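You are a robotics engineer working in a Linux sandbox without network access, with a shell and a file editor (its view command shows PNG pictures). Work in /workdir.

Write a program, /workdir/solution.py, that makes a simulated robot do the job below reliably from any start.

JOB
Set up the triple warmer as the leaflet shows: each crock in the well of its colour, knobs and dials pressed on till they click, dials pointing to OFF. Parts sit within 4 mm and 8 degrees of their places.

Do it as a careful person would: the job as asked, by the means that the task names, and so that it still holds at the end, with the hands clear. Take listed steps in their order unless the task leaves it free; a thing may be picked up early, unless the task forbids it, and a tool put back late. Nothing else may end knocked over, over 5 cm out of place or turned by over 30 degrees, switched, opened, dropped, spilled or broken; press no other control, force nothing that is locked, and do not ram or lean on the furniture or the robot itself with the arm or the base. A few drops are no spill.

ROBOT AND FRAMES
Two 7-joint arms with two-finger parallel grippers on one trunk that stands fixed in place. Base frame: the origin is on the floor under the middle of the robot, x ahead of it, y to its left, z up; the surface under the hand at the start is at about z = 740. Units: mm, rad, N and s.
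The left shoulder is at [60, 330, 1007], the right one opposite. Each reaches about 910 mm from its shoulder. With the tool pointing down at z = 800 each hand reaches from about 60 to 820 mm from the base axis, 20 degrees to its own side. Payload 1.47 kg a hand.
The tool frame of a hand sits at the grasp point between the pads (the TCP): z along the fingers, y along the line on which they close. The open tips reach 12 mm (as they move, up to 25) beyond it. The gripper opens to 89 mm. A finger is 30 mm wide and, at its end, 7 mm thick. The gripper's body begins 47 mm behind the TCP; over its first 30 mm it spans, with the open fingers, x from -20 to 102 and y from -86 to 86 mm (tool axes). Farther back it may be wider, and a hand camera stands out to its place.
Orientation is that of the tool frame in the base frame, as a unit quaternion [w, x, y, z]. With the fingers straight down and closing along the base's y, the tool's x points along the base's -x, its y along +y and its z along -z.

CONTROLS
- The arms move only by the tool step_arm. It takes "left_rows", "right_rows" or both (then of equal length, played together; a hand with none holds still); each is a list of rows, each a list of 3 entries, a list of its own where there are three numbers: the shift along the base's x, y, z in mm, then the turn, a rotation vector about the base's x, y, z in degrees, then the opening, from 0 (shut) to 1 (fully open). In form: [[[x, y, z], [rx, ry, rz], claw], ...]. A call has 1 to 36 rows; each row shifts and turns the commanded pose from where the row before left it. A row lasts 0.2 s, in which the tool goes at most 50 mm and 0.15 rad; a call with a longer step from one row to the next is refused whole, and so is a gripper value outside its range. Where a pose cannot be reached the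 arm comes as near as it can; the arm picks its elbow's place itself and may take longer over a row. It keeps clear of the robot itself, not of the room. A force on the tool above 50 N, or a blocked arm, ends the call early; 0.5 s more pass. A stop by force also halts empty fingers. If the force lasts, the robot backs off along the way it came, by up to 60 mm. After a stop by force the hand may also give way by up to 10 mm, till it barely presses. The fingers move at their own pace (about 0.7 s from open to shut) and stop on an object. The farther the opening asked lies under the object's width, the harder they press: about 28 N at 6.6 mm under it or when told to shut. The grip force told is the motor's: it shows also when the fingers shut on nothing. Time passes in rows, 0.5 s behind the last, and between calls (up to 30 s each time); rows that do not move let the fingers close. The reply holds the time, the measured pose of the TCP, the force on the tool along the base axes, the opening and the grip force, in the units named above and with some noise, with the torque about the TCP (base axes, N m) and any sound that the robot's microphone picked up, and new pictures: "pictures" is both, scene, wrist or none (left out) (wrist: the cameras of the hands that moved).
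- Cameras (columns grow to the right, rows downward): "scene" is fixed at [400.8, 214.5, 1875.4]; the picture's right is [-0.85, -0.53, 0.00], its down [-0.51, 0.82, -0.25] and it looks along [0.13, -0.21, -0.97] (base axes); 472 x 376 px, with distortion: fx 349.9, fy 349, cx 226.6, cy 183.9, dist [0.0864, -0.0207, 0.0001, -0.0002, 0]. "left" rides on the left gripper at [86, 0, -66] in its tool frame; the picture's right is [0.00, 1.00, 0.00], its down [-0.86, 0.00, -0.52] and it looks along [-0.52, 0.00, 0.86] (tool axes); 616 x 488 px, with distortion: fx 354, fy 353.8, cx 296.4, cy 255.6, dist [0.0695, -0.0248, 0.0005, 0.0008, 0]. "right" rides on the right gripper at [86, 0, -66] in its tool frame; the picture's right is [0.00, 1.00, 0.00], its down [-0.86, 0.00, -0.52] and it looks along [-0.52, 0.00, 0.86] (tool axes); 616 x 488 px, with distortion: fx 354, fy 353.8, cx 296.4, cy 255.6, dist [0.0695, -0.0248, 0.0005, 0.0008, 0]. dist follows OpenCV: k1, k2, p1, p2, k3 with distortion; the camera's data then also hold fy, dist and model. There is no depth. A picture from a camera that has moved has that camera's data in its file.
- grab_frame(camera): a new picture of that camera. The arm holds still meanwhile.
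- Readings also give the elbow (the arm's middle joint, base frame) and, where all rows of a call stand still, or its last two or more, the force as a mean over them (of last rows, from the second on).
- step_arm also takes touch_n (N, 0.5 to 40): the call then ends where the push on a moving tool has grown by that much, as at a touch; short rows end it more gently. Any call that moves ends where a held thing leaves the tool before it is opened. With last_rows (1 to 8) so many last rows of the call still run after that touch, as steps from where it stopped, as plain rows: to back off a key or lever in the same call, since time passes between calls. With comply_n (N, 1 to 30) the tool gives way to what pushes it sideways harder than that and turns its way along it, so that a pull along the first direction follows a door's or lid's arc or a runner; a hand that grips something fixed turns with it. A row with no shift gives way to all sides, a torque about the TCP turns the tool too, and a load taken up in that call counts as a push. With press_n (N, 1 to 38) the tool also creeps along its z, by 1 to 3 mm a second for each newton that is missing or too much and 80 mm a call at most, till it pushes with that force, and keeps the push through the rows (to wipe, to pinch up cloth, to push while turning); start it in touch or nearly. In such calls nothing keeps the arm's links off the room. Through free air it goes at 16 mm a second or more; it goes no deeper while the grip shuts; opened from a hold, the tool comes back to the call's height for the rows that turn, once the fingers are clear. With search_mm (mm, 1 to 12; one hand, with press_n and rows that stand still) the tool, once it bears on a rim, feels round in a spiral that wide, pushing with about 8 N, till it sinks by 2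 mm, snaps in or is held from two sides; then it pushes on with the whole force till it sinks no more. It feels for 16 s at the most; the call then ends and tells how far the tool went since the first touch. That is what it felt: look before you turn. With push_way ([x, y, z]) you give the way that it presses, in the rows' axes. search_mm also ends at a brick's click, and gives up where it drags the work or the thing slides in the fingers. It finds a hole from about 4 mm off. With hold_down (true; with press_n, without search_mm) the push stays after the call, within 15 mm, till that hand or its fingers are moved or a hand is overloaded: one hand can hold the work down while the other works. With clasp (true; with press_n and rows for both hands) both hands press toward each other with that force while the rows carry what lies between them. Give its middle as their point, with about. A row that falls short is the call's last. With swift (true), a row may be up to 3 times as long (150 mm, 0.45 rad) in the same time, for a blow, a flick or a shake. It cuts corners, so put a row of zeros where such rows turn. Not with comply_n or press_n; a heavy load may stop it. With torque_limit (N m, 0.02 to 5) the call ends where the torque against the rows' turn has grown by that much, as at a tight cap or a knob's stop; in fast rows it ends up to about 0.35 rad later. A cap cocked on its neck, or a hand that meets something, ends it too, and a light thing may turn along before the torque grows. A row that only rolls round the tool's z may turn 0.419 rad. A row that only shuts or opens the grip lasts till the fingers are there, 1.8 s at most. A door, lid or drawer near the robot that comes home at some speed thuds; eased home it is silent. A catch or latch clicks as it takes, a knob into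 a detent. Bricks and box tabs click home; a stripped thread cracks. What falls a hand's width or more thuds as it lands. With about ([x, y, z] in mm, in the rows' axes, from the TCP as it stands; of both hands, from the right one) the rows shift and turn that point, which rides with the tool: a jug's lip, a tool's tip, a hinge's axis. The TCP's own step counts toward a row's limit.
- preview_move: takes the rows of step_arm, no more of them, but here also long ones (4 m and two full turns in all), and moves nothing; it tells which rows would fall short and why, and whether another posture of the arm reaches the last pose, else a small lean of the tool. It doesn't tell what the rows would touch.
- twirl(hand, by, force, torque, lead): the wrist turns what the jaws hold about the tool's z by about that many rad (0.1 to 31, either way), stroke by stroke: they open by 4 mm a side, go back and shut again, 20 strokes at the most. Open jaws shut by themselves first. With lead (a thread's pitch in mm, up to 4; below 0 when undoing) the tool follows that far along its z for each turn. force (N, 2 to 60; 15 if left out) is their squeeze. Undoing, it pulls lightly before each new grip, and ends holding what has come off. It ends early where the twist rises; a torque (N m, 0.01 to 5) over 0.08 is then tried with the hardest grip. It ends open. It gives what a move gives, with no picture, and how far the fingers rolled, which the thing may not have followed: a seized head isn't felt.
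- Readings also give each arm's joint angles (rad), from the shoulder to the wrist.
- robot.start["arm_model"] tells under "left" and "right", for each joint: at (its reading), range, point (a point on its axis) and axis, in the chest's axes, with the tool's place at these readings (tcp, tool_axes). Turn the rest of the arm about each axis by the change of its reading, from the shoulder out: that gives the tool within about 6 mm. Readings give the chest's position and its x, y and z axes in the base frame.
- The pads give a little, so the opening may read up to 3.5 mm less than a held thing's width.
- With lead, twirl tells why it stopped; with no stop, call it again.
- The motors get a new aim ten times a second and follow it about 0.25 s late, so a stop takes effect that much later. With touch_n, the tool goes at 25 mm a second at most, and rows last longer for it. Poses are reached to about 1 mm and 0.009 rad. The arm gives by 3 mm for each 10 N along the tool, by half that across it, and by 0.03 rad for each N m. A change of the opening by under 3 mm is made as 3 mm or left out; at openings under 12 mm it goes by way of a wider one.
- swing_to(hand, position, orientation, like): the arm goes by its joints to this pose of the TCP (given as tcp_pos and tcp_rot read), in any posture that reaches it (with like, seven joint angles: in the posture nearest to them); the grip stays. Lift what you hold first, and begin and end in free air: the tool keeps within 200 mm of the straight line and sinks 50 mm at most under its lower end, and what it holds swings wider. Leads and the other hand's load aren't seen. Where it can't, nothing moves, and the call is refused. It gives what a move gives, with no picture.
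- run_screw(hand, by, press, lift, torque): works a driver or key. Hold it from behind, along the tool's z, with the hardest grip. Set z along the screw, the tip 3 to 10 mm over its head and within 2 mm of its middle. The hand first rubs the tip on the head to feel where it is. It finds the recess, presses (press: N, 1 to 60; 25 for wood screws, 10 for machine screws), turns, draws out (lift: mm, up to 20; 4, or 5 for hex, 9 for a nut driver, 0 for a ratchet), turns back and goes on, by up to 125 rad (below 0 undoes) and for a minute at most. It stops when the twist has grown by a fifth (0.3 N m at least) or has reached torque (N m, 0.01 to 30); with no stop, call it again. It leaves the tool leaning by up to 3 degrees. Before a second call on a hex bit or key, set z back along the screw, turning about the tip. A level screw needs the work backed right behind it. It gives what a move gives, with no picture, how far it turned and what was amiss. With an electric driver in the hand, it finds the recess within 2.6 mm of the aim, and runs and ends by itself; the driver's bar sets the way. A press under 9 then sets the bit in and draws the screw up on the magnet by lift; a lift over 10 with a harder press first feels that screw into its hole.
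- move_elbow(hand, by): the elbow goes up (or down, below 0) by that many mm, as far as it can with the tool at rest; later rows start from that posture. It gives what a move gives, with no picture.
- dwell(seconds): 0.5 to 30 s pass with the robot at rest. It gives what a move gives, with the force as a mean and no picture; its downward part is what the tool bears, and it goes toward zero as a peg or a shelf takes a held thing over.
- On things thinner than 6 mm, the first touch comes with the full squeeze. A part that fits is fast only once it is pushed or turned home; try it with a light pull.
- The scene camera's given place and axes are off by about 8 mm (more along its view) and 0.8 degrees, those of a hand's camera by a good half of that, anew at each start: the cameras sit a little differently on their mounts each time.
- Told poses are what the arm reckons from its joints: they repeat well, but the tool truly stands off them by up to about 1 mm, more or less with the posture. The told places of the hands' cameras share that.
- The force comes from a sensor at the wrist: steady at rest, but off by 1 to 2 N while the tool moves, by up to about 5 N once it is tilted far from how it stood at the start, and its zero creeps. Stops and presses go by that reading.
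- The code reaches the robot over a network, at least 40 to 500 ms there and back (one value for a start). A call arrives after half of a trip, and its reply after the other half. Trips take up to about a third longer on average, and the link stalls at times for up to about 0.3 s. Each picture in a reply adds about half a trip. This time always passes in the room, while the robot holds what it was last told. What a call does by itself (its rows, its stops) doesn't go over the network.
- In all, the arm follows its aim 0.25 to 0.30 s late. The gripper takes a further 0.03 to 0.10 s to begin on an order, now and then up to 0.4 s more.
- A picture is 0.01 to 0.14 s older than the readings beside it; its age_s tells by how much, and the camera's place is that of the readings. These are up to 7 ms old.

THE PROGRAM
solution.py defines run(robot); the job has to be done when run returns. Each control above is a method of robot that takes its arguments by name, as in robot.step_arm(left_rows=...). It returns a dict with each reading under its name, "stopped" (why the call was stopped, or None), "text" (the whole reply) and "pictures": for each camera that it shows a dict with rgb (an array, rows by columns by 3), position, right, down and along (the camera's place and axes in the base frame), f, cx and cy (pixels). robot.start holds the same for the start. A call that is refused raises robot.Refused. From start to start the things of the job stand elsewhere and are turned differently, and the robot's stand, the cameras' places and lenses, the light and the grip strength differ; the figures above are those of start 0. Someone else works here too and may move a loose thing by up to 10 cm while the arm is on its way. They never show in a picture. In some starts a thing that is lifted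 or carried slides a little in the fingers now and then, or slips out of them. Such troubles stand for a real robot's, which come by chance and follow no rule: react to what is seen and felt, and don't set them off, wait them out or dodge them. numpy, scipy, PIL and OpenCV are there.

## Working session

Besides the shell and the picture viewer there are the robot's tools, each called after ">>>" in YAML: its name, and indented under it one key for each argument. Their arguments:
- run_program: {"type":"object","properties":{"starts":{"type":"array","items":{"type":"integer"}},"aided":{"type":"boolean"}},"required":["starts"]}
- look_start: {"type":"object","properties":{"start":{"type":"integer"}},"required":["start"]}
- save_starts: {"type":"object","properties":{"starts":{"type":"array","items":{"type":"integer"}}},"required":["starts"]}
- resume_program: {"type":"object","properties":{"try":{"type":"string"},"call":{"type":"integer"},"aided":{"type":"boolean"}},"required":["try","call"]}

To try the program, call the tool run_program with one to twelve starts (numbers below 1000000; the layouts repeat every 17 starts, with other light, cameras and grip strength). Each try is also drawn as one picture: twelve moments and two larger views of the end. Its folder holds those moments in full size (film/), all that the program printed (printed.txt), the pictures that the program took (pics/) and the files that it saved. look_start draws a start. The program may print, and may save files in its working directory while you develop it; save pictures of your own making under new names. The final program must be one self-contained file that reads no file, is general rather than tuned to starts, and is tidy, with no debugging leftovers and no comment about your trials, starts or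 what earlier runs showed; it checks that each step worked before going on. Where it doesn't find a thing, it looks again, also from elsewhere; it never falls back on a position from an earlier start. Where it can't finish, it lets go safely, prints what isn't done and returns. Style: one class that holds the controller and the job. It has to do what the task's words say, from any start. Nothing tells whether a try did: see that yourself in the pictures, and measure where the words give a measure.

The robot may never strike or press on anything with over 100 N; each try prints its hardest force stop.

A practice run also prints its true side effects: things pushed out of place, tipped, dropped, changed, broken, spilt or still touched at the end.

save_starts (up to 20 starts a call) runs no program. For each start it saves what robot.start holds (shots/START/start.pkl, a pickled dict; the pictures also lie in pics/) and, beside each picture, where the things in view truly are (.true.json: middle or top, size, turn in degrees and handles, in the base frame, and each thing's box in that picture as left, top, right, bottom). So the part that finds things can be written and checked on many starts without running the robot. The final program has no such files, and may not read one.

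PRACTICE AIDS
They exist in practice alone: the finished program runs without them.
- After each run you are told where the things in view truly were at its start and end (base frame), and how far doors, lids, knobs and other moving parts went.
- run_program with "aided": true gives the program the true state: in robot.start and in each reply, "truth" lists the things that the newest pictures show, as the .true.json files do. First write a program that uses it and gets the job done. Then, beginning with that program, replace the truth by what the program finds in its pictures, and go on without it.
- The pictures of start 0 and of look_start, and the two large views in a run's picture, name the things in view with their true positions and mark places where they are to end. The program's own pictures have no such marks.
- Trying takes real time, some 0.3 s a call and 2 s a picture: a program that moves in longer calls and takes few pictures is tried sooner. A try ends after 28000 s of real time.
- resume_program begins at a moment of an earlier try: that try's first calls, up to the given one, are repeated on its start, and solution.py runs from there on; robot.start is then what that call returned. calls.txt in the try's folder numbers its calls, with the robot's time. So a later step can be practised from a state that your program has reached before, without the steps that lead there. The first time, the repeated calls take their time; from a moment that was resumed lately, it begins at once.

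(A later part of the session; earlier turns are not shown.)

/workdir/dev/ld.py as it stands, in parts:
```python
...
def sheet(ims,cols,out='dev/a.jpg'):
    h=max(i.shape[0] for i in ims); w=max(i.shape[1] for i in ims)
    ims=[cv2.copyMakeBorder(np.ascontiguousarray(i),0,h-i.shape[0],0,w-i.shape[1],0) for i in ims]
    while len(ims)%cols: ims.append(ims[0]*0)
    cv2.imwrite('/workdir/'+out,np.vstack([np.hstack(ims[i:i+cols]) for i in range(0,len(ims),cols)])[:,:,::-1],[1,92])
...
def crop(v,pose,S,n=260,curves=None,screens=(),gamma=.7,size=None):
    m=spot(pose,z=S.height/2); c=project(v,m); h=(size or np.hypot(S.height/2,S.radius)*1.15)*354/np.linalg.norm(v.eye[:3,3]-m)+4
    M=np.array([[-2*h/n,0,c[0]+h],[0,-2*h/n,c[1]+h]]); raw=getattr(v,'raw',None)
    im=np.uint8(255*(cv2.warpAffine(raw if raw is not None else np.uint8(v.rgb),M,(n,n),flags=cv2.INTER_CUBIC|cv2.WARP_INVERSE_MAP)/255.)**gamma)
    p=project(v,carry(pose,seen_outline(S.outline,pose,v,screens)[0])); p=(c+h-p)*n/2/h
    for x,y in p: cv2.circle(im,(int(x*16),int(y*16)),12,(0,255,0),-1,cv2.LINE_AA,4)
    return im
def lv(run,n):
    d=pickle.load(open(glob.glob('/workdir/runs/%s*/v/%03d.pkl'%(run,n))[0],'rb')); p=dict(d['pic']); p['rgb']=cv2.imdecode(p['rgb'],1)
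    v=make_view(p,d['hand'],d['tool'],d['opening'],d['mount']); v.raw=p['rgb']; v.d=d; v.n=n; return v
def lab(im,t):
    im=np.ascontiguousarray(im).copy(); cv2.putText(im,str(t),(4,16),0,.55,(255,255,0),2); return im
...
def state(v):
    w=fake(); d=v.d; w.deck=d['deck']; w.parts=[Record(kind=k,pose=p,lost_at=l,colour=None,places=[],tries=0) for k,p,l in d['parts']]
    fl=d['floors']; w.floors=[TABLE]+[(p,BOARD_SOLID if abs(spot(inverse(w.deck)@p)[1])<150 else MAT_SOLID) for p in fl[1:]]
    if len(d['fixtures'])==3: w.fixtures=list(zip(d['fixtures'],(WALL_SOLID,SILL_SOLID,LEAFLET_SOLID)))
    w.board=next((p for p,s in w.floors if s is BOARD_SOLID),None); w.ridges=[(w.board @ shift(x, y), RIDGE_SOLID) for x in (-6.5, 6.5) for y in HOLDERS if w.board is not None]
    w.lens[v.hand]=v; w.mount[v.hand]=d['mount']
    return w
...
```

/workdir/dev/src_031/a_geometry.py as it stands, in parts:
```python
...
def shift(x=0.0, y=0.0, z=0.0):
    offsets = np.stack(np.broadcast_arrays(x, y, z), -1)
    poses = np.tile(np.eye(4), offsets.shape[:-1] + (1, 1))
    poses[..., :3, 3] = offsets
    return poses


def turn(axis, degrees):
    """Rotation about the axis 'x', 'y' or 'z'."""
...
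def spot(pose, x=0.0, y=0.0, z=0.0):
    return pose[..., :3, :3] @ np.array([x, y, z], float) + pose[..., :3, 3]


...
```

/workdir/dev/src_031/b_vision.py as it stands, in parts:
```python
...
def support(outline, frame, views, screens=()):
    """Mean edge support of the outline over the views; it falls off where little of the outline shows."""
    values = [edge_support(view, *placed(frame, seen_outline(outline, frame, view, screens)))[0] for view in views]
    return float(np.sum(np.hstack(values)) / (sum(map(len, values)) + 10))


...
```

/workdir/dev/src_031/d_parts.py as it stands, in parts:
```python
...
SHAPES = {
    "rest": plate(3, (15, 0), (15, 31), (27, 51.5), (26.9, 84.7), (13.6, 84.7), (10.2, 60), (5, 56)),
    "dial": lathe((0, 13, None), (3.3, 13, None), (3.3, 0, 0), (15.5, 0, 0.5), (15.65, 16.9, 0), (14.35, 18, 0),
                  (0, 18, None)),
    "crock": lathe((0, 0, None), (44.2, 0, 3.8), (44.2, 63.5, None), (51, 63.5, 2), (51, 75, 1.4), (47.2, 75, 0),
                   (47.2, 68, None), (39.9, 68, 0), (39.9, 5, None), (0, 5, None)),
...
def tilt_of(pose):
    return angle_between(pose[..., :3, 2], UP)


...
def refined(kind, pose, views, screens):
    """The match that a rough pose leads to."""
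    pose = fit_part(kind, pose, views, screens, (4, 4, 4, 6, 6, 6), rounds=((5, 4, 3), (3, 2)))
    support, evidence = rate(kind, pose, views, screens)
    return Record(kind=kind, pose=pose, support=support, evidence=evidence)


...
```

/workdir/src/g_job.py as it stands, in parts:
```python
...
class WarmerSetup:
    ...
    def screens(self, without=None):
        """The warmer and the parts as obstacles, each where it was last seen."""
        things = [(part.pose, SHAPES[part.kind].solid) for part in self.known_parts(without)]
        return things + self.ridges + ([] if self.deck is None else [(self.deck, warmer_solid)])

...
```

```bash
cd /workdir && cat dev/lg.sh; cat dev/ld.py; cat dev/tail.py; ls runs/040_start139 | head -30
```

```text
# condensed log: sh dev/lg.sh 014_start2
grep -v "#[0-9]* track_deck\|register\|#[0-9]* confirm \|#[0-9]* pick_up \|gets_shut_in.*False\|press_n\|#[0-9]* check_seated\|#[0-9]* press_home\|calibrate\|find_warmer" /workdir/runs/$1*/log.txt | sed 's/ cpu0\.[0-9]//; s/stopped in row \([0-9]*\).*hand): the force on the tool ch[a-z ]*/stop\1/; s/step_arm //; s/{.touch_n.: \([0-9]\)}/T\1/; s/^[0-9]* #/#/' | cut -c1-${2:-200} | awk '/ T4 /{c++; if(c>2) next} !/ T4 /{if(c>2) print "   ..."c" taps"; c=0} {print}'
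import sys,pickle,glob,time
for f in sorted(glob.glob('/workdir/src/*.py')): exec(compile(open(f).read(),f,'exec'))
np.set_printoptions(suppress=True,linewidth=200,precision=2)
def load(f,tags=None,cal=True):
    d=pickle.load(open(f if f.endswith('.pkl') else '/workdir/runs/%s/survey.pkl'%f,'rb')); vs=[]
    for l in d['log']:
        if tags and l['tag'] not in tags: continue
        v=make_view(l['pic'],l['hand'],l['tool'],l['opening'],d['mount'][l['hand']] if cal else None); v.tag=l['tag']; v.truth=l.get('truth'); v.raw=l['pic']['rgb']; vs.append(v)
    return d,vs
def sheet(ims,cols,out='dev/a.jpg'):
    h=max(i.shape[0] for i in ims); w=max(i.shape[1] for i in ims)
    ims=[cv2.copyMakeBorder(np.ascontiguousarray(i),0,h-i.shape[0],0,w-i.shape[1],0) for i in ims]
    while len(ims)%cols: ims.append(ims[0]*0)
    cv2.imwrite('/workdir/'+out,np.vstack([np.hstack(ims[i:i+cols]) for i in range(0,len(ims),cols)])[:,:,::-1],[1,92])
def truth_pose(t):
    k=t['name'].split()[-1]; S=SHAPES[k]
    return shift(*t['centre'])@turn('z',t['yaw']+90*(k=='rest'))@shift(z=-S.height/2)
def crop(v,pose,S,n=260,curves=None,screens=(),gamma=.7,size=None):
    m=spot(pose,z=S.height/2); c=project(v,m); h=(size or np.hypot(S.height/2,S.radius)*1.15)*354/np.linalg.norm(v.eye[:3,3]-m)+4
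    M=np.array([[-2*h/n,0,c[0]+h],[0,-2*h/n,c[1]+h]]); raw=getattr(v,'raw',None)
    im=np.uint8(255*(cv2.warpAffine(raw if raw is not None else np.uint8(v.rgb),M,(n,n),flags=cv2.INTER_CUBIC|cv2.WARP_INVERSE_MAP)/255.)**gamma)
    p=project(v,carry(pose,seen_outline(S.outline,pose,v,screens)[0])); p=(c+h-p)*n/2/h
    for x,y in p: cv2.circle(im,(int(x*16),int(y*16)),12,(0,255,0),-1,cv2.LINE_AA,4)
    return im
def lv(run,n):
    d=pickle.load(open(glob.glob('/workdir/runs/%s*/v/%03d.pkl'%(run,n))[0],'rb')); p=dict(d['pic']); p['rgb']=cv2.imdecode(p['rgb'],1)
    v=make_view(p,d['hand'],d['tool'],d['opening'],d['mount']); v.raw=p['rgb']; v.d=d; v.n=n; return v
def lab(im,t):
    im=np.ascontiguousarray(im).copy(); cv2.putText(im,str(t),(4,16),0,.55,(255,255,0),2); return im
def fake(n=1):
    s=pickle.load(open('/workdir/shots/%d/start.pkl'%n,'rb')); return WarmerSetup(Record(start=s,Refused=RuntimeError))
def state(v):
    w=fake(); d=v.d; w.deck=d['deck']; w.parts=[Record(kind=k,pose=p,lost_at=l,colour=None,places=[],tries=0) for k,p,l in d['parts']]
    fl=d['floors']; w.floors=[TABLE]+[(p,BOARD_SOLID if abs(spot(inverse(w.deck)@p)[1])<150 else MAT_SOLID) for p in fl[1:]]
    if len(d['fixtures'])==3: w.fixtures=list(zip(d['fixtures'],(WALL_SOLID,SILL_SOLID,LEAFLET_SOLID)))
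    w.board=next((p for p,s in w.floors if s is BOARD_SOLID),None); w.ridges=[(w.board @ shift(x, y), RIDGE_SOLID) for x in (-6.5, 6.5) for y in HOLDERS if w.board is not None]
    w.lens[v.hand]=v; w.mount[v.hand]=d['mount']
    return w
def over(v,w=None):
    im=v.raw.copy(); w=w or state(v)
    for q in w.parts:
        if q.lost_at is None:
            for x,y in project(v,carry(q.pose,seen_outline(SHAPES[q.kind].outline,q.pose,v,w.screens(q))[0])): cv2.circle(im,(int(x*16),int(y*16)),10,(0,255,0),-1,cv2.LINE_AA,4)
    return lab(im,v.n)
def truth_of(v,kind,near):
    ts=[t for t in v.d['truth'] if t['name'].split()[-1]==kind]
    return min(ts,key=lambda t:np.linalg.norm(np.array(t['centre'])-near),default=None)
def with_load(v):
    w=state(v); k,p,s=v.d['load']; part=min([q for q in w.parts if q.kind==k],key=lambda q:0 if v.d.get('held') is None else q is not w.parts[v.d['held']])
    if v.d.get('held') is None: part=Record(kind=k,pose=v.tool@p,lost_at=None); w.parts=[q for q in w.parts if q.kind!=k or np.linalg.norm(spot(q.pose)-spot(part.pose))>45]+[part]
    w.load=Record(part=part,pose=p.copy(),site=s,hand=v.hand,taken=p.copy()); return w
def metas(run):
    for f in sorted(glob.glob('/workdir/runs/%s*/v/*.pkl'%run)):
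        d=pickle.load(open(f,'rb')); yield f.split('/')[-3],int(f[-7:-4]),d
def restore(run,call):
    w=fake(); d=pickle.load(open(glob.glob('runs/%s*/s/%04d.pkl'%(run,call))[0],'rb'))
    S=dict(mat=MAT_SOLID, board=BOARD_SOLID, holder=RIDGE_SOLID, leaf=LEAFLET_SOLID, wall=WALL_SOLID, sill=SILL_SOLID, table=TABLE[1])
    for k in ('floors','fixtures','ridges'): d[k]=[(p,S[n]) for p,n in d.get(k,[])]
    vars(w).update(d); return w


# ---- development logging
import pickle, time, os, traceback
np.set_printoptions(suppress=True, linewidth=200, precision=1)
_L = open('log.txt', 'w'); _N = [0]
def _p(*a): print(*a, file=_L, flush=True)
def _f(x):
    if isinstance(x, np.ndarray) and x.shape == (4, 4): return '<%s t%.1f h%.0f>' % (' '.join('%.1f' % v for v in x[:3, 3]), min(tilt_of(x), 999), heading(x[:3, 0]))
    if isinstance(x, Record):
        if hasattr(x, 'goal'): return 'push(%s %s %s)' % (x.hand, _f(x.start), _f(x.end))
        if hasattr(x, 'entry'): return x.name
        if hasattr(x, 'pick'): return 'move(%s c%.1f lean%d w%.0f sp%d pick%s put%s)' % (x.hand, x.cost, x.grip.lean, x.grip.width, x.spare, _f(x.pick), _f(x.put))
        if hasattr(x, 'kind'): return x.kind + _f(x.pose) + (' s%.2f' % x.support if hasattr(x, 'support') else '')
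        if hasattr(x, 'eye'): return 'view%d' % x.n
    if isinstance(x, (list, tuple)): return '[' + ' '.join(map(_f, x)) + ']'
    return str(x)[:80]
def _wrap(name, after=None):
    old = getattr(WarmerSetup, name)
    def new(self, *a, **k):
        t = time.process_time()
        try: r = old(self, *a, **k)
        except Setback as e: _p('!!', name, e); raise
        _p('%.0f #%d' % (self.readings['time_s'], _N[0]), name, ' '.join(map(_f, a)), '->', _f(r) if r is not None else '', after(self) if after else '', 'cpu%.1f' % (time.process_time() - t))
        return r
    setattr(WarmerSetup, name, new)
for _n in 'locate plan_seating plan_relay pick_up confirm check_seated press_home find_warmer set_down find_deck_again put_back effort_to_take comb find_again plan_shove shove check_neighbours'.split(): _wrap(_n)
_loc = WarmerSetup.locate
def _locate(self, part):
    r = _loc(self, part); m = middle_of(part.kind, part.pose)
    ts = [t for t in self.readings.get('truth') or [] if t['name'].split()[-1] == part.kind]
    t = min(ts, key=lambda t: np.linalg.norm(m - t['centre']), default=None)
    if r and t and 4 < max(np.linalg.norm(m - t['centre']), abs(tilt_of(part.pose) - t['tilt']) / 2) and (np.linalg.norm(m - t['centre']) < 25 or len(ts) > 2):
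        _p('WRONG #%d' % _N[0], part.kind, m, 't%.0f' % tilt_of(part.pose), t['centre'], t['tilt'])
    return r
WarmerSetup.locate = _locate
_sits = WarmerSetup.sits_in
def _si(self, seat, views):
    r = _sits(self, seat, views); part = seat.part
    _p('   sits_in', _f(views), r, untwist(inverse(self.seat_pose(seat)) @ part.pose), '%.2f' % support(SHAPES[part.kind].outline, part.pose, views, self.screens(part)))
    return r
WarmerSetup.sits_in = _si
def _held(s):
    p = POINT_DOWN @ s.load.pose
    return 'held %s lean %.1f roll %.1f spin %.1f' % (p[:3, 3].round(1), np.degrees(np.arctan2(p[0, 2], p[2, 2])), np.degrees(np.arcsin(p[1, 2])), heading(p[:3, 0]))
_wrap('see_load', _held)
_wrap('track_deck', lambda s: 'view%d ' % (_V[0] - 1) + _f(s.deck) + ' %.2f' % heading(s.deck[:3, 0]))
_wrap('calibrate_camera', lambda s: _f(s.deck) + str({h: untwist(m).round(1) for h, m in s.mount.items() if m is not None}))
_cmd = WarmerSetup.command
def _command(self, control, **k):
    try: r = _cmd(self, control, **k)
    except self.robot.Refused as e: _p('   REFUSED', control, str(e)[:200]); raise
    _N[0] += 1
    h = k.get('hand') or ('left' if 'left_rows' in k else 'right')
    heard = [l for l in r['text'].split('\n') if 'heard' in l or 'leant' in l]
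    if control != 'grab_frame' and (r['stopped'] or heard or 'press_n' in k):
        _p('   #%d' % _N[0], control, {a: b for a, b in k.items() if a.endswith('_n') or a.endswith('_mm')}, _f(self.tool(h)), 'F', self.force(h), 'op', self.opening(h), (r['stopped'] or '')[:60], heard or '')
    return r
WarmerSetup.command = _command
_look = WarmerSetup.look; _V = [0]; os.makedirs('v', exist_ok=True)
def _lk(self, hand):
    v = _look(self, hand); v.n = _V[0]; _V[0] += 1; p = dict(self.readings['pictures'][hand])
    p['rgb'] = cv2.imencode('.jpg', p['rgb'], [1, 97, cv2.IMWRITE_JPEG_SAMPLING_FACTOR, cv2.IMWRITE_JPEG_SAMPLING_FACTOR_444])[1]
    pickle.dump(dict(pic=p, hand=hand, tool=v.tool, opening=v.opening, mount=self.mount[hand], deck=self.deck, call=_N[0], truth=self.readings.get('truth'),
                     parts=[(q.kind, q.pose, q.lost_at) for q in self.parts], floors=[f[0] for f in self.floors], fixtures=[f[0] for f in self.fixtures],
                     load=self.load and (self.load.part.kind, self.load.pose, self.load.site)), open('v/%03d.pkl' % v.n, 'wb'))
    return v
WarmerSetup.look = _lk
_SOL = dict(mat=MAT_SOLID, board=BOARD_SOLID, holder=RIDGE_SOLID, leaf=LEAFLET_SOLID, wall=WALL_SOLID, sill=SILL_SOLID, table=TABLE[1])
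_att = WarmerSetup.attempt; os.makedirs('s', exist_ok=True)
def _attempt(self, step, *a):
    d = {k: v for k, v in vars(self).items() if k not in ('robot', 'readings', 'lens', 'seats_run') and not callable(v)}
    for k in ('floors', 'fixtures', 'ridges'): d[k] = [(p, n) for p, f in d[k] for n in _SOL if _SOL[n] is f]
    pickle.dump(d, open('s/%04d.pkl' % _N[0], 'wb'))
    return _att(self, step, *a)
WarmerSetup.attempt = _attempt
def _restore(self, d):
    for k in ('floors', 'fixtures', 'ridges'): d[k] = [(p, _SOL[n]) for p, n in d[k]]
    vars(self).update(d)
_STATE = None
def _resumed(robot):
    w = WarmerSetup(robot); call, d = pickle.loads(_STATE); _restore(w, d); _N[0] = call
    for h in HANDS: w.look(h)
    w.survey = lambda: None; w.seats_all = w.seats
    if any(s.part for s in w.seats): w.fetch_out = lambda part: True
    return w
def _hook(w): w.run()
def run(robot):
    try: _hook(_resumed(robot) if _STATE else WarmerSetup(robot))
    except Exception: traceback.print_exc(file=_L); _L.flush(); raise
    finally: _p('cpu', time.process_time())
calls.txt
film
film.png
log.txt
pics
printed.txt
s
solution.py
v
```

```bash
cd /workdir && sh dev/lg.sh 040_start139 220 | sed -n 1,90p; cat runs/040_start139/printed.txt
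```

```text
#64 effort_to_take dial<540.7 126.9 751.8 t6.2 h179> -> 0.6253665251093985 
#68 locate rest<318.3 -160.4 749.2 t0.0 h3> -> True 
#68 plan_seating rest<318.3 -160.4 749.2 t0.0 h3> green rest -> move(right c0.2 lean-10 w54 sp14 pick<319.8 -160.3 829.8 t170.0 h3> put<586.0 -228.7 869.9 t170.0 h0>) 
#77 see_load view28 ->  held [ 12.6   0.1 -79.3] lean -9.4 roll -0.3 spin 0.0
#79 see_load view29 ->  held [ 12.6   0.1 -78.7] lean -9.4 roll -0.1 spin -0.2
   #82 T4 <585.6 -228.3 887.1 t170.5 h0> F [-0.4 -0.3  0. ] op 54.1 stop5
#85 see_load view30 ->  held [ 12.9  -0.4 -78.6] lean -9.5 roll 0.2 spin -0.3
#87 see_load view31 ->  held [ 12.6  -0.2 -78.2] lean -9.3 roll 0.1 spin -0.4
   #90 T4 <584.4 -228.4 868.2 t170.5 h1> F [0.  0.  0.4] op 54.1 stop12
   sits_in [view32] True [-0.1 -0.4 -0.3 -0.1 -2.9  0.2] 0.65
#99 locate rest<315.1 -76.0 750.7 t0.0 h2> -> True 
#99 plan_seating rest<315.1 -76.0 750.7 t0.0 h2> cream rest -> move(right c0.1 lean-10 w54 sp14 pick<316.6 -75.9 831.3 t170.0 h2> put<585.3 -108.2 870.2 t170.0 h0>) 
   #106 {} <315.3 -75.4 897.7 t169.8 h3> F [-0.1 -0.2 -0.2] op 0.0 stopped in row 6 (right hand): the held thing left the tool; 
!! pick_up the rest slipped out of the fingers
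#116 comb rest [view36 view37 view38 view39 view40] [315.3 -75.4 897.7] -> [rest<314.2 -76.6 750.6 t0.1 h2> s0.59 rest<368.9 -197.8 759.7 t79.1 h-178> s0.45]  cpu14.2
#122 locate rest<316.1 -75.8 750.7 t1.6 h2> -> True 
#122 find_again rest<316.1 -75.8 750.7 t1.6 h2> ->   cpu15.7
#126 locate rest<314.5 -76.3 750.4 t0.0 h2> -> True 
#126 plan_seating rest<314.5 -76.3 750.4 t0.0 h2> cream rest -> move(right c0.1 lean-10 w54 sp14 pick<316.0 -76.3 831.1 t170.0 h2> put<585.3 -108.2 870.2 t170.0 h0>) 
#135 see_load view47 ->  held [ 12.3  -0.6 -80.1] lean -9.3 roll 0.5 spin -0.5
#137 see_load view48 ->  held [ 12.2  -0.4 -79.6] lean -9.1 roll 0.2 spin -0.4
   #140 T4 <584.4 -108.9 869.8 t170.8 h0> F [-1.1 -0.2  0.4] op 54.1 stop13
   sits_in [view49] True [ 0.1 -0.1 -0.4  0.2  0.3 -0.2] 0.72
#149 locate rest<311.3 9.3 750.8 t0.0 h3> -> True 
#149 plan_seating rest<311.3 9.3 750.8 t0.0 h3> red rest -> move(left c0.0 lean0 w54 sp14 pick<311.3 9.3 831.5 t180.0 h3> put<583.6 11.4 870.3 t180.0 h0>) 
#158 see_load view53 ->  held [  1.3  -0.4 -80.5] lean -0.9 roll 0.2 spin -0.1
#160 see_load view54 ->  held [  1.1   0.1 -81.1] lean -0.8 roll 0.0 spin -0.2
   #163 T4 <584.4 11.4 869.1 t179.4 h0> F [-0.4 -0.1  0.6] op 54.1 stop13
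   sits_in [view55] True [-1.   0.1  0.2  0.   2.3 -0.2] 0.72
#172 locate dial<540.1 126.6 751.3 t0.1 h-81> -> True 
#172 plan_seating dial<540.1 126.6 751.3 t0.1 h-81> green dial -> move(right c1.0 lean0 w31 sp14 pick<540.2 126.7 780.7 t179.9 h121> put<435.1 -229.5 839.3 t180.0 h-68>)  cpu1.0
#183 see_load view59 ->  held [  1.    0.1 -29.7] lean -0.4 roll 0.4 spin 158.2
#185 see_load view60 ->  held [  1.3   0.3 -29.6] lean -0.2 roll 0.4 spin 158.2
   #188 T4 <434.1 -227.8 840.1 t179.6 h-68> F [-0.1 -0.3  0.3] op 30.8 stop8
   sits_in [view61] True [ 1.1  0.  -0.   0.  -0.   0. ] 0.49
   #196 T3 <431.8 -237.5 853.9 t172.0 h75> F [-0.6 -0.4  0.6] op 0.0 stop6
   sits_in [view63] True [-0.3  0.3  0.   0.   0.   0. ] 0.49
#206 locate dial<523.1 372.5 741.7 t0.1 h137> -> True 
#206 plan_seating dial<523.1 372.5 741.7 t0.1 h137> cream dial -> move(left c2.0 lean20 w31 sp14 pick<523.2 372.9 772.4 t160.1 h90> put<434.9 -108.8 840.0 t160.0 h43>) 
#216 see_load view67 ->  held [ -9.8  -1.2 -29.7] lean 19.7 roll -0.1 spin 49.2
#218 see_load view68 ->  held [ -9.4  -0.9 -29. ] lean 19.9 roll -0.1 spin 48.8
   #221 T4 <433.2 -109.4 840.8 t159.8 h43> F [ 0.  -0.5  1. ] op 30.8 stop8
   sits_in [view69] True [-0.4 -0.2  0.   0.   0.  -0. ] 0.38
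   #229 T3 <440.4 -100.4 853.3 t172.4 h-120> F [ 0.2 -0.1  1. ] op 0.0 stop6
   sits_in [view71] True [ 0.   0.1  0.   0.   0.  -0. ] 0.52
#237 locate dial<595.4 369.8 742.3 t2.8 h-1> -> False 
#249 comb dial [view74 view75 view76 view77 view78] [595.1 369.6 751.3] -> [dial<595.7 369.5 741.4 t0.7 h-51> s0.56]  cpu7.0
#256 locate dial<596.6 369.4 741.7 t0.1 h153> -> True  cpu1.4
#256 find_again dial<596.6 369.4 741.7 t0.1 h153> ->   cpu9.0
#261 locate dial<596.6 369.4 741.7 t0.1 h153> -> False  cpu1.1
#272 comb dial [view84 view85 view86 view87 view88] [596.6 369.4 750.7] -> [dial<595.7 369.4 742.0 t0.6 h-44> s0.48]  cpu6.9
#279 locate dial<596.3 369.5 741.5 t0.1 h153> -> True  cpu1.4
#279 find_again dial<596.3 369.5 741.5 t0.1 h153> ->   cpu9.0
#284 locate dial<596.3 369.5 741.5 t0.1 h153> -> False  cpu1.0
#295 comb dial [view94 view95 view96 view97 view98] [596.3 369.5 750.5] -> [dial<595.9 369.5 741.5 t0.7 h-52> s0.46]  cpu6.7
#302 locate dial<596.4 369.5 741.5 t0.0 h153> -> True  cpu1.3
#302 find_again dial<596.4 369.5 741.5 t0.0 h153> ->   cpu8.7
#307 locate dial<596.4 369.5 741.5 t0.0 h153> -> False  cpu1.0
#318 comb dial [view104 view105 view106 view107 view108] [596.4 369.5 750.5] -> [dial<595.7 369.2 741.5 t1.2 h-51> s0.56]  cpu7.0
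#325 locate dial<596.3 369.5 741.5 t0.0 h152> -> True  cpu1.4
#325 find_again dial<596.3 369.5 741.5 t0.0 h152> ->   cpu9.1
#330 locate dial<596.3 369.5 741.5 t0.0 h152> -> False 
#341 comb dial [view114 view115 view116 view117 view118] [596.3 369.5 750.5] -> [dial<596.0 369.2 741.9 t0.5 h7> s0.47 dial<598.5 258.6 806.4 t70.1 h162> s0.37]  cpu7.0
#348 locate dial<596.2 369.6 741.5 t0.0 h152> -> True  cpu1.6
#348 find_again dial<596.2 369.6 741.5 t0.0 h152> ->   cpu9.2
#353 locate dial<596.2 369.6 741.5 t0.0 h152> -> False  cpu1.0
#365 comb dial [view124 view125 view126 view127 view128] [596.2 369.6 750.5] -> [dial<595.9 369.4 741.3 t0.6 h-52> s0.67]  cpu6.8
#371 locate dial<596.2 369.5 741.3 t0.0 h152> -> True  cpu1.2
#371 find_again dial<596.2 369.5 741.3 t0.0 h152> ->   cpu8.6
#376 locate dial<596.2 369.5 741.3 t0.0 h152> -> False 
#387 comb dial [view134 view135 view136 view137 view138] [596.2 369.5 750.3] -> [dial<595.9 369.5 741.2 t0.7 h5> s0.57]  cpu6.4
#394 locate dial<596.0 369.4 741.4 t0.1 h152> -> True  cpu1.3
#394 find_again dial<596.0 369.4 741.4 t0.1 h152> ->   cpu8.1
#398 locate dial<596.0 369.4 741.4 t0.1 h152> -> False 
#408 comb dial [view144 view145 view146 view147 view148] [596.  369.4 750.4] -> [dial<595.9 369.3 741.7 t0.1 h-44> s0.47]  cpu6.4
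#416 locate dial<596.2 369.5 741.2 t0.0 h152> -> True  cpu1.5
#416 find_again dial<596.2 369.5 741.2 t0.0 h152> ->   cpu8.4
#421 locate dial<596.2 369.5 741.2 t0.0 h152> -> False  cpu1.0
#433 comb dial [view154 view155 view156 view157 view158] [596.2 369.5 750.2] -> [dial<595.9 369.5 741.6 t0.3 h-44> s0.66]  cpu7.2
#440 locate dial<596.2 369.5 741.4 t0.0 h153> -> True  cpu1.4
#440 find_again dial<596.2 369.5 741.4 t0.0 h153> ->   cpu9.2
#444 locate crock<347.8 369.4 746.9 t8.1 h-1> -> True 
#444 plan_seating crock<347.8 369.4 746.9 t8.1 h-1> green crock -> move(left c1.6 lean-10 w16 sp14 pick<334.3 339.9 832.0 t169.5 h-24> put<513.9 -185.0 843.7 t170.0 h-180>) 
#454 see_load view165 ->  held [  9.5  40.  -82.6] lean -8.7 roll 2.8 spin 22.2 cpu1.1
#456 see_load view166 ->  held [  9.2  40.  -81.7] lean -8.7 roll 2.8 spin 22.2
   #459 T4 <512.9 -184.6 843.3 t170.7 h-179> F [ 0.3 -0.4 -2.1] op 14.0 stop22
   sits_in [view167] True [  -0.7   -0.6    0.     0.    -0.  -157.9] 0.69
#468 locate crock<588.5 232.9 750.8 t0.8 h-0> -> False  cpu1.1
#478 comb crock [view170 view171 view172 view173 view174] [588.  232.9 788.3] -> [crock<543.4 288.0 751.3 t0.3 h54> s0.72 crock<545.4 296.7 834.1 t169.5 h74> s0.40]  cpu11.1
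#485 locate crock<543.4 287.7 751.1 t0.0 h56> -> True  cpu1.6
Setback: the rest slipped out of the fingers
Setback: the dial isn't where it was
Setback: the dial isn't where it was
Setback: the dial isn't where it was
Setback: the dial isn't where it was
Setback: the dial isn't where it was
Setback: the dial isn't where it was
Setback: the dial isn't where it was
Setback: the dial isn't where it was
Setback: the dial isn't where it was
Setback: the crock isn't where it was
Not done: red dial
```

View /workdir/runs/040_start139/film.png

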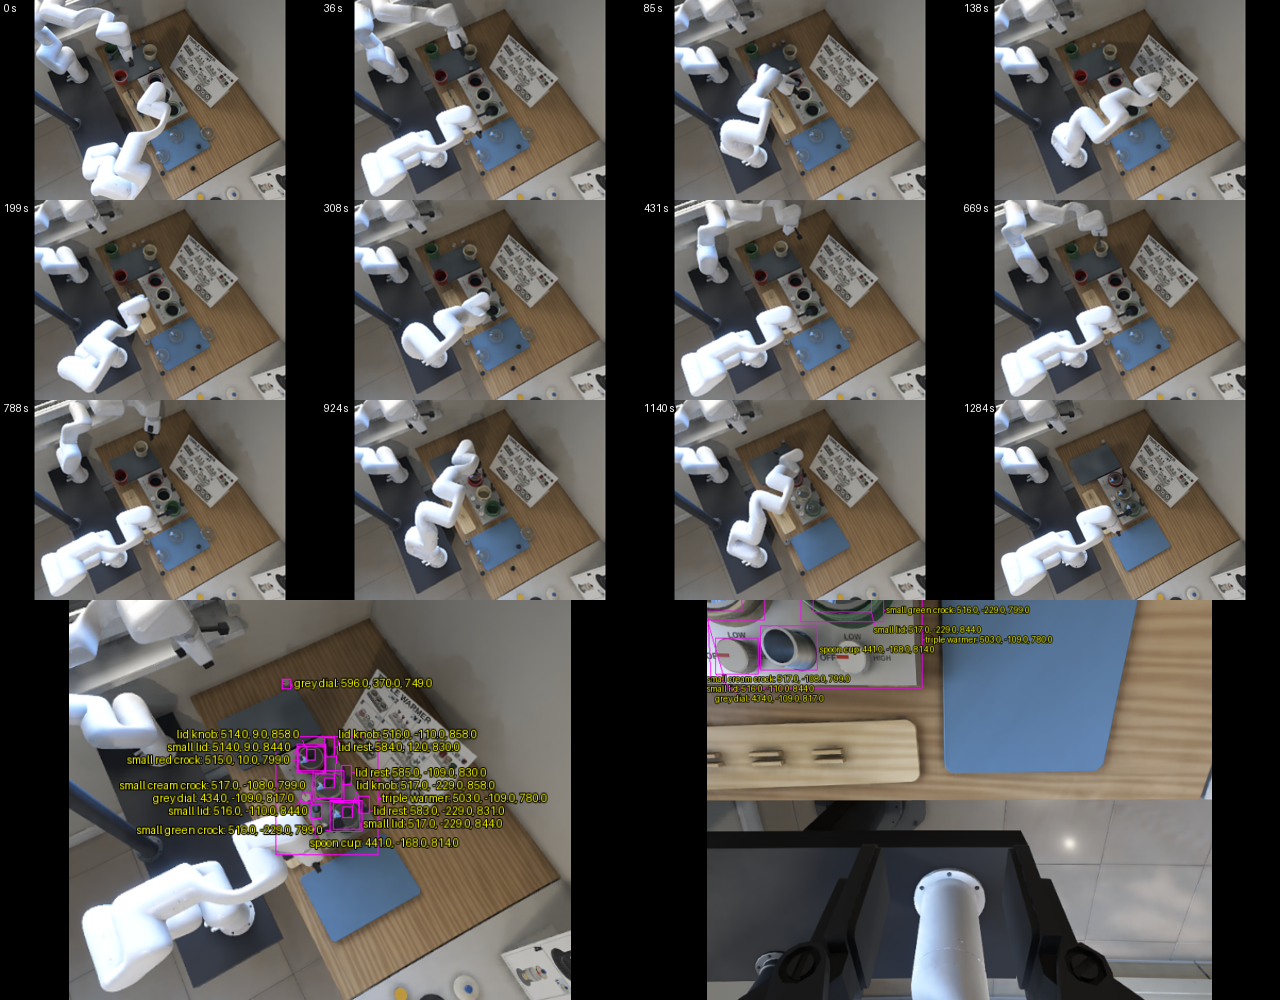

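```bash
cd /workdir && cat > dev/q60.py <<'E'
exec(open('/workdir/dev/ld.py').read())
run='040_start139'
ims=[]
pose=shift(596.2,369.5,741.3)@turn('z',152)
for grp in ([72,73],[79,80,81],[82,83],[92,93]):
    vs=[lv(run,n) for n in grp]
    w=state(vs[0]); part=min([q for q in w.parts if q.kind=='dial'],key=lambda q:np.linalg.norm(spot(q.pose)-spot(pose)))
    sc=w.screens(part)
    m=refined('dial',pose,vs,sc)
    print(grp,m.support,spot(m.pose),tilt_of(m.pose),[round(support(SHAPES['dial'].outline,m.pose,[v],sc),2) for v in vs])
    for v in vs: ims.append(lab(crop(v,m.pose,SHAPES['dial'],size=40,screens=sc),v.n))
sheet(ims,5)
E
OMP_NUM_THREADS=1 python dev/q60.py; cat src/b_vision.py
```

```text
[72, 73] 0.2727869342591814 [596.26 369.74 741.49] 0.184935760480227 [-0.05, 0.73]
[79, 80, 81] 0.43207899856466764 [596.49 369.31 741.76] 0.4619402866890648 [-0.06, 0.72, 0.75]
[82, 83] 0.2463523064714652 [596.93 369.27 742.2 ] 0.4999701065865135 [0.71, -0.07]
[92, 93] 0.24923787402335362 [596.55 369.55 741.69] 0.5996795604809848 [0.71, -0.05]
# ---------------------------------------------------------------------------------------------
# Pictures
# ---------------------------------------------------------------------------------------------

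def make_view(picture, hand, tool, opening, mount):
    """A picture with its camera's pose, its edge maps and the mask of what the fingers leave free."""
    told = shift(*picture["position"])
    told[:3, :3] = Rotation.from_matrix(np.c_[picture["right"], picture["down"], picture["along"]]).as_matrix()
    view = Record(hand=hand, tool=tool, opening=opening, told=told, centre=(picture["cx"], picture["cy"]),
                  focal=(picture["f"], picture.get("fy", picture["f"])), dist=picture.get("dist", np.zeros(5)))
    view.rgb = cv2.GaussianBlur(picture["rgb"].astype(np.float32), (0, 0), 0.8)
    level = np.log(view.rgb + 25)
    grey = level.mean(2, keepdims=True)
    tone = grey + 2.5 * (level - grey)
    dx, dy = (cv2.Sobel(tone, cv2.CV_32F, *order, scale=0.125) for order in ((1, 0), (0, 1)))
    xx, yy, xy = (dx * dx).sum(2), (dy * dy).sum(2), (dx * dy).sum(2)
    view.faint = 0.02 + 1.5 * float(np.sqrt(np.median(xx + yy)))
    view.edges = np.dstack([xx - yy, 2 * xy]) / (xx + yy + view.faint ** 2)[..., None]
    view.wide_edges = cv2.GaussianBlur(view.edges, (0, 0), 1.2)
    mount_camera(view, mount)
    return view


def mount_camera(view, mount):
    """Corrects a view by the camera's error on its mount (None while unknown) and masks the fingers."""
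    view.eye = view.told if mount is None else view.told @ mount
    view.free = np.zeros(view.rgb.shape[:2], np.float32)
    view.free[4:-4, 4:-4] = 1
    half, tip, spare = view.opening / 2, tip_reach(view.opening), 7 if mount is None else 1
    pieces = [(15, (0, 7.5), (0, 45)), (11, (0, 14), (9, 45)), (14, (2, 23), (36, 56)), (7, (8, 54), (46, 75))]
    for side, (width, across, back) in itertools.product((1, -1), pieces):
        corners = itertools.product((-width - spare, width + spare), across + np.array([-spare, spare]),
                                    back + np.array([-spare, 0]))
        pixels = project(view, carry(view.tool, [(x, side * (half + y), tip - z) for x, y, z in corners]))
        cv2.fillConvexPoly(view.free, cv2.convexHull(np.int32(pixels)), 0)


def project(view, points):
    local = (points - view.eye[:3, 3]) @ view.eye[:3, :3]
    depth = np.maximum(local[..., 2], 1.0)
    x, y = np.clip(local[..., 0] / depth, -1.6, 1.6), np.clip(local[..., 1] / depth, -1.6, 1.6)
    k1, k2, p1, p2 = view.dist[:4]
    square = x * x + y * y
    gain = 1 + square * (k1 + k2 * np.minimum(square, 1.5))
    u = x * gain + 2 * p1 * x * y + p2 * (square + 2 * x * x)
    v = y * gain + 2 * p2 * x * y + p1 * (square + 2 * y * y)
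    return np.stack([u * view.focal[0] + view.centre[0], v * view.focal[1] + view.centre[1]], -1)


def sample(image, pixels):
    if not pixels.size:
        return np.zeros(pixels.shape[:-1] + image.shape[2:], np.float32)
    grid = np.float32(pixels).reshape(-1, pixels.shape[-2], 2)
    return cv2.remap(image, grid, None, cv2.INTER_LINEAR).reshape(pixels.shape[:-1] + image.shape[2:])


def in_picture(view, points, tangents):
    """Pixels of contour points, the contour's normals there, and which of them the picture shows."""
    pixels = project(view, points)
    along = unit(project(view, points + 0.2 * tangents) - pixels)
    return pixels, np.stack([along[..., 1], -along[..., 0]], -1), sample(view.free, pixels) > 0.99


def edge_support(view, points, tangents):
    """For each contour point, how clearly an edge of its direction lies there (up to 1), and if it shows."""
    pixels, normals, shown = in_picture(view, points, tangents)
    nx, ny = np.moveaxis(normals, -1, 0)
    edges = sample(view.edges, pixels)
    return (edges[..., 0] * (nx * nx - ny * ny) + edges[..., 1] * 2 * nx * ny) * shown, shown


def rough_support(view, points, tangents, offsets):
    """Like edge_support, but less exacting, for each of several small shifts of the contour."""
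    pixels, normals, _ = in_picture(view, points, tangents)
    middle = points.mean(0)
    pixels = pixels + (project(view, middle + offsets) - project(view, middle))[:, None]
    nx, ny = normals.T
    edges, shown = sample(view.wide_edges, pixels), sample(view.free, pixels)
    return (edges[..., 0] * (nx * nx - ny * ny) + edges[..., 1] * 2 * nx * ny) * shown, shown


def find_edges(view, points, tangents, reach):
    """The edge pixel across each contour point, within a reach in pixels, with normal and weight."""
    pixels, normals, shown = in_picture(view, points, tangents)
    offsets = np.arange(-reach - 1, reach + 1.1, 0.5)
    colours = sample(view.rgb, pixels[:, None] + offsets[:, None] * normals[:, None]) + 25
    grey = colours.mean(2, keepdims=True)
    tones = (grey + 2.5 * (colours - grey)) / grey.mean(1, keepdims=True)
    slopes, offsets = np.linalg.norm(tones[:, 2:] - tones[:, :-2], axis=-1), offsets[1:-1]
    peaks = (slopes[:, 1:-1] >= slopes[:, :-2]) & (slopes[:, 1:-1] > slopes[:, 2:])
    appeal = peaks * np.sqrt(slopes[:, 1:-1]) * np.exp(-(offsets[1:-1] / reach) ** 2)
    best, rows = appeal.argmax(1) + 1, np.arange(len(points))
    before, peak, after = (slopes[rows, best + k] for k in (-1, 0, 1))
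    exact = offsets[best] + np.clip(0.25 * (after - before) / (2 * peak - before - after + 1e-9), -0.25, 0.25)
    found = pixels + exact[:, None] * normals
    weights = shown * peaks.any(1) * peak ** 2 / (peak ** 2 + view.faint ** 2) * (sample(view.free, found) > 0.99)
    return found, normals, weights


def pixel_rates(view, points, normals, frame):
    """How far the points move across their contour in the picture for each twist of their frame."""
    nudged = project(view, points[:, None] + 0.1 * np.eye(3)) - project(view, points)[:, None]
    rates = np.einsum("nij,nj->ni", nudged, normals) / 0.1
    return np.c_[rates @ frame[:3, :3], np.radians(np.cross(points - frame[:3, 3], rates)) @ frame[:3, :3]]


def fit(outline, frame, views, slack, screens=(), rounds=((8, 6, 4), (3, 2, 2))):
    """Moves a frame until the outline that it carries lies on the pictures' edges.

    outline(eye) gives points and tangents as seen from an eye, all in the frame.
    slack is how far each of the frame's six twists is expected to be off.
    """
    stiffness, step = np.diag(1 / np.square(slack, dtype=float)), np.zeros(6)
    for reaches in rounds:
        curves = [seen_outline(outline, frame @ twist(step), view, screens) for view in views]
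        for reach in reaches:
            current = frame @ twist(step)
            rates, misses, weights = [np.zeros((0, 6))], [[]], [[]]
            for view, curve in zip(views, curves):
                if len(curve[0]):
                    points, tangents = placed(current, curve)
                    found, normals, weight = find_edges(view, points, tangents, reach)
                    rates.append(pixel_rates(view, points, normals, current))
                    misses.append(np.sum((found - project(view, points)) * normals, 1))
                    weights.append(weight)
            step += robust_step(np.vstack(rates), np.hstack(misses), np.hstack(weights), reach, stiffness, step)
    return frame @ twist(step)


def robust_step(rates, misses, weights, reach, stiffness, so_far):
    step = np.zeros(len(so_far))
    for scale in reach * np.array([1.0, 0.5, 0.3, 0.25]):
        trust = weights / (1 + ((misses - rates @ step) / scale) ** 2) ** 2
        step = np.linalg.solve(rates.T * trust @ rates + stiffness, rates.T * trust @ misses - stiffness @ so_far)
    return step


def placed(frame, curve):
    return carry(frame, curve[0]), curve[1] @ frame[:3, :3].T


def seen_outline(outline, frame, view, screens=()):
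    """The part of an outline that a view shows, in the outline's own frame."""
    points, tangents = outline(spot(inverse(frame) @ view.eye))
    there = carry(frame, points)
    shown = sample(view.free, project(view, there)) > 0.99
    shown[shown] = in_sight(there[shown], spot(view.eye), screens)
    return points[shown], tangents[shown]


def support(outline, frame, views, screens=()):
    """Mean edge support of the outline over the views; it falls off where little of the outline shows."""
    values = [edge_support(view, *placed(frame, seen_outline(outline, frame, view, screens)))[0] for view in views]
    return float(np.sum(np.hstack(values)) / (sum(map(len, values)) + 10))


def without_outlines(view, things, screens):
    """A copy of a view in which the edges of these things, each a pose and an outline, don't count."""
    keep = np.ones(view.free.shape, np.float32)
    for pose, outline in things:
        points, tangents = placed(pose, seen_outline(outline, pose, view, screens))
        for start, end in zip(project(view, points - 3 * tangents), project(view, points + 3 * tangents)):
            cv2.line(keep, np.int32(start.round()).tolist(), np.int32(end.round()).tolist(), 0, 2)
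    edges = view.edges * keep[..., None]
    return Record(**{**vars(view), "edges": edges, "wide_edges": cv2.GaussianBlur(edges, (0, 0), 1.2),
                     "free": view.free * keep})


def circle(radius, z=0.0, x=0.0, y=0.0):
    angles = np.linspace(0, 2 * np.pi, int(20 + 1.2 * radius), endpoint=False)
    ring = np.c_[np.cos(angles), np.sin(angles), 0 * angles]
    return ring * radius + (x, y, z), np.cross(UP, ring)


def line(start, end, spacing=3.0):
    start, end = np.array(start, float), np.array(end, float)
    count = max(2, int(np.linalg.norm(end - start) / spacing))
    points = start + (np.arange(count)[:, None] + 0.5) / count * (end - start)
    return points, np.tile(unit(end - start), (count, 1))


def joined(curves):
    return np.vstack([curve[0] for curve in curves]), np.vstack([curve[1] for curve in curves])


def plan_grid(middle, half, cell):
    """Points of a level grid; rows run along x and columns along y."""
    xs, ys = (np.arange(m - h, m + h, cell) for m, h in zip(middle[:2], half))
    return np.stack([*np.meshgrid(xs, ys, indexing="ij"), np.full((len(xs), len(ys)), middle[2])], -1)


def plan_edges(view, grid):
    """The picture's edge map, laid out on a level grid, and where the picture covers the grid."""
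    pixels = project(view, grid)
    edges, covered = sample(view.edges, pixels), sample(view.free, pixels)
    angle = np.arctan2(edges[..., 1], edges[..., 0]) / 2
    normal = np.dstack([np.cos(angle), np.sin(angle)])
    across_rows, across_columns = (np.sum(np.gradient(pixels, axis=axis) * normal, -1) for axis in (0, 1))
    angle = 2 * np.arctan2(across_columns, across_rows)
    strength = np.linalg.norm(edges, axis=-1) * covered
    return np.float32(np.dstack([np.cos(angle), np.sin(angle)]) * strength[..., None]), covered


def plan_support(edges, covered, curve, cell):
    """Mean edge support of a level curve put on every grid point, and the share of it that shows."""
    points, tangents = curve
    half = int(np.abs(points[:, :2]).max() / cell) + 2
    rows, columns = np.int32(np.round(points[:, :2] / cell) + half).T
    angle = 2 * np.arctan2(tangents[:, 0], -tangents[:, 1])
    sums = []
    for image, values in ((edges[..., 0], np.cos(angle)), (edges[..., 1], np.sin(angle)), (covered, 1.0)):
        kernel = np.zeros((2 * half + 1,) * 2, np.float32)
        np.add.at(kernel, (rows, columns), values / len(points))
        sums.append(cv2.filter2D(np.ascontiguousarray(image), -1, kernel, borderType=cv2.BORDER_CONSTANT))
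    return (sums[0] + sums[1]) / np.maximum(sums[2], 0.6), sums[2]


def colour_at(views, points):
    """Median colour of the points that the views show, or None."""
    pixels = [project(view, points) for view in views]
    seen = np.vstack([sample(view.rgb, at)[sample(view.free, at) > 0.99] for view, at in zip(views, pixels)])
    return np.median(seen, 0) if len(seen) > 3 else None


def redness(colour):
    return np.log((colour[..., 0] + 5) / (colour[..., 1] + 5))
```

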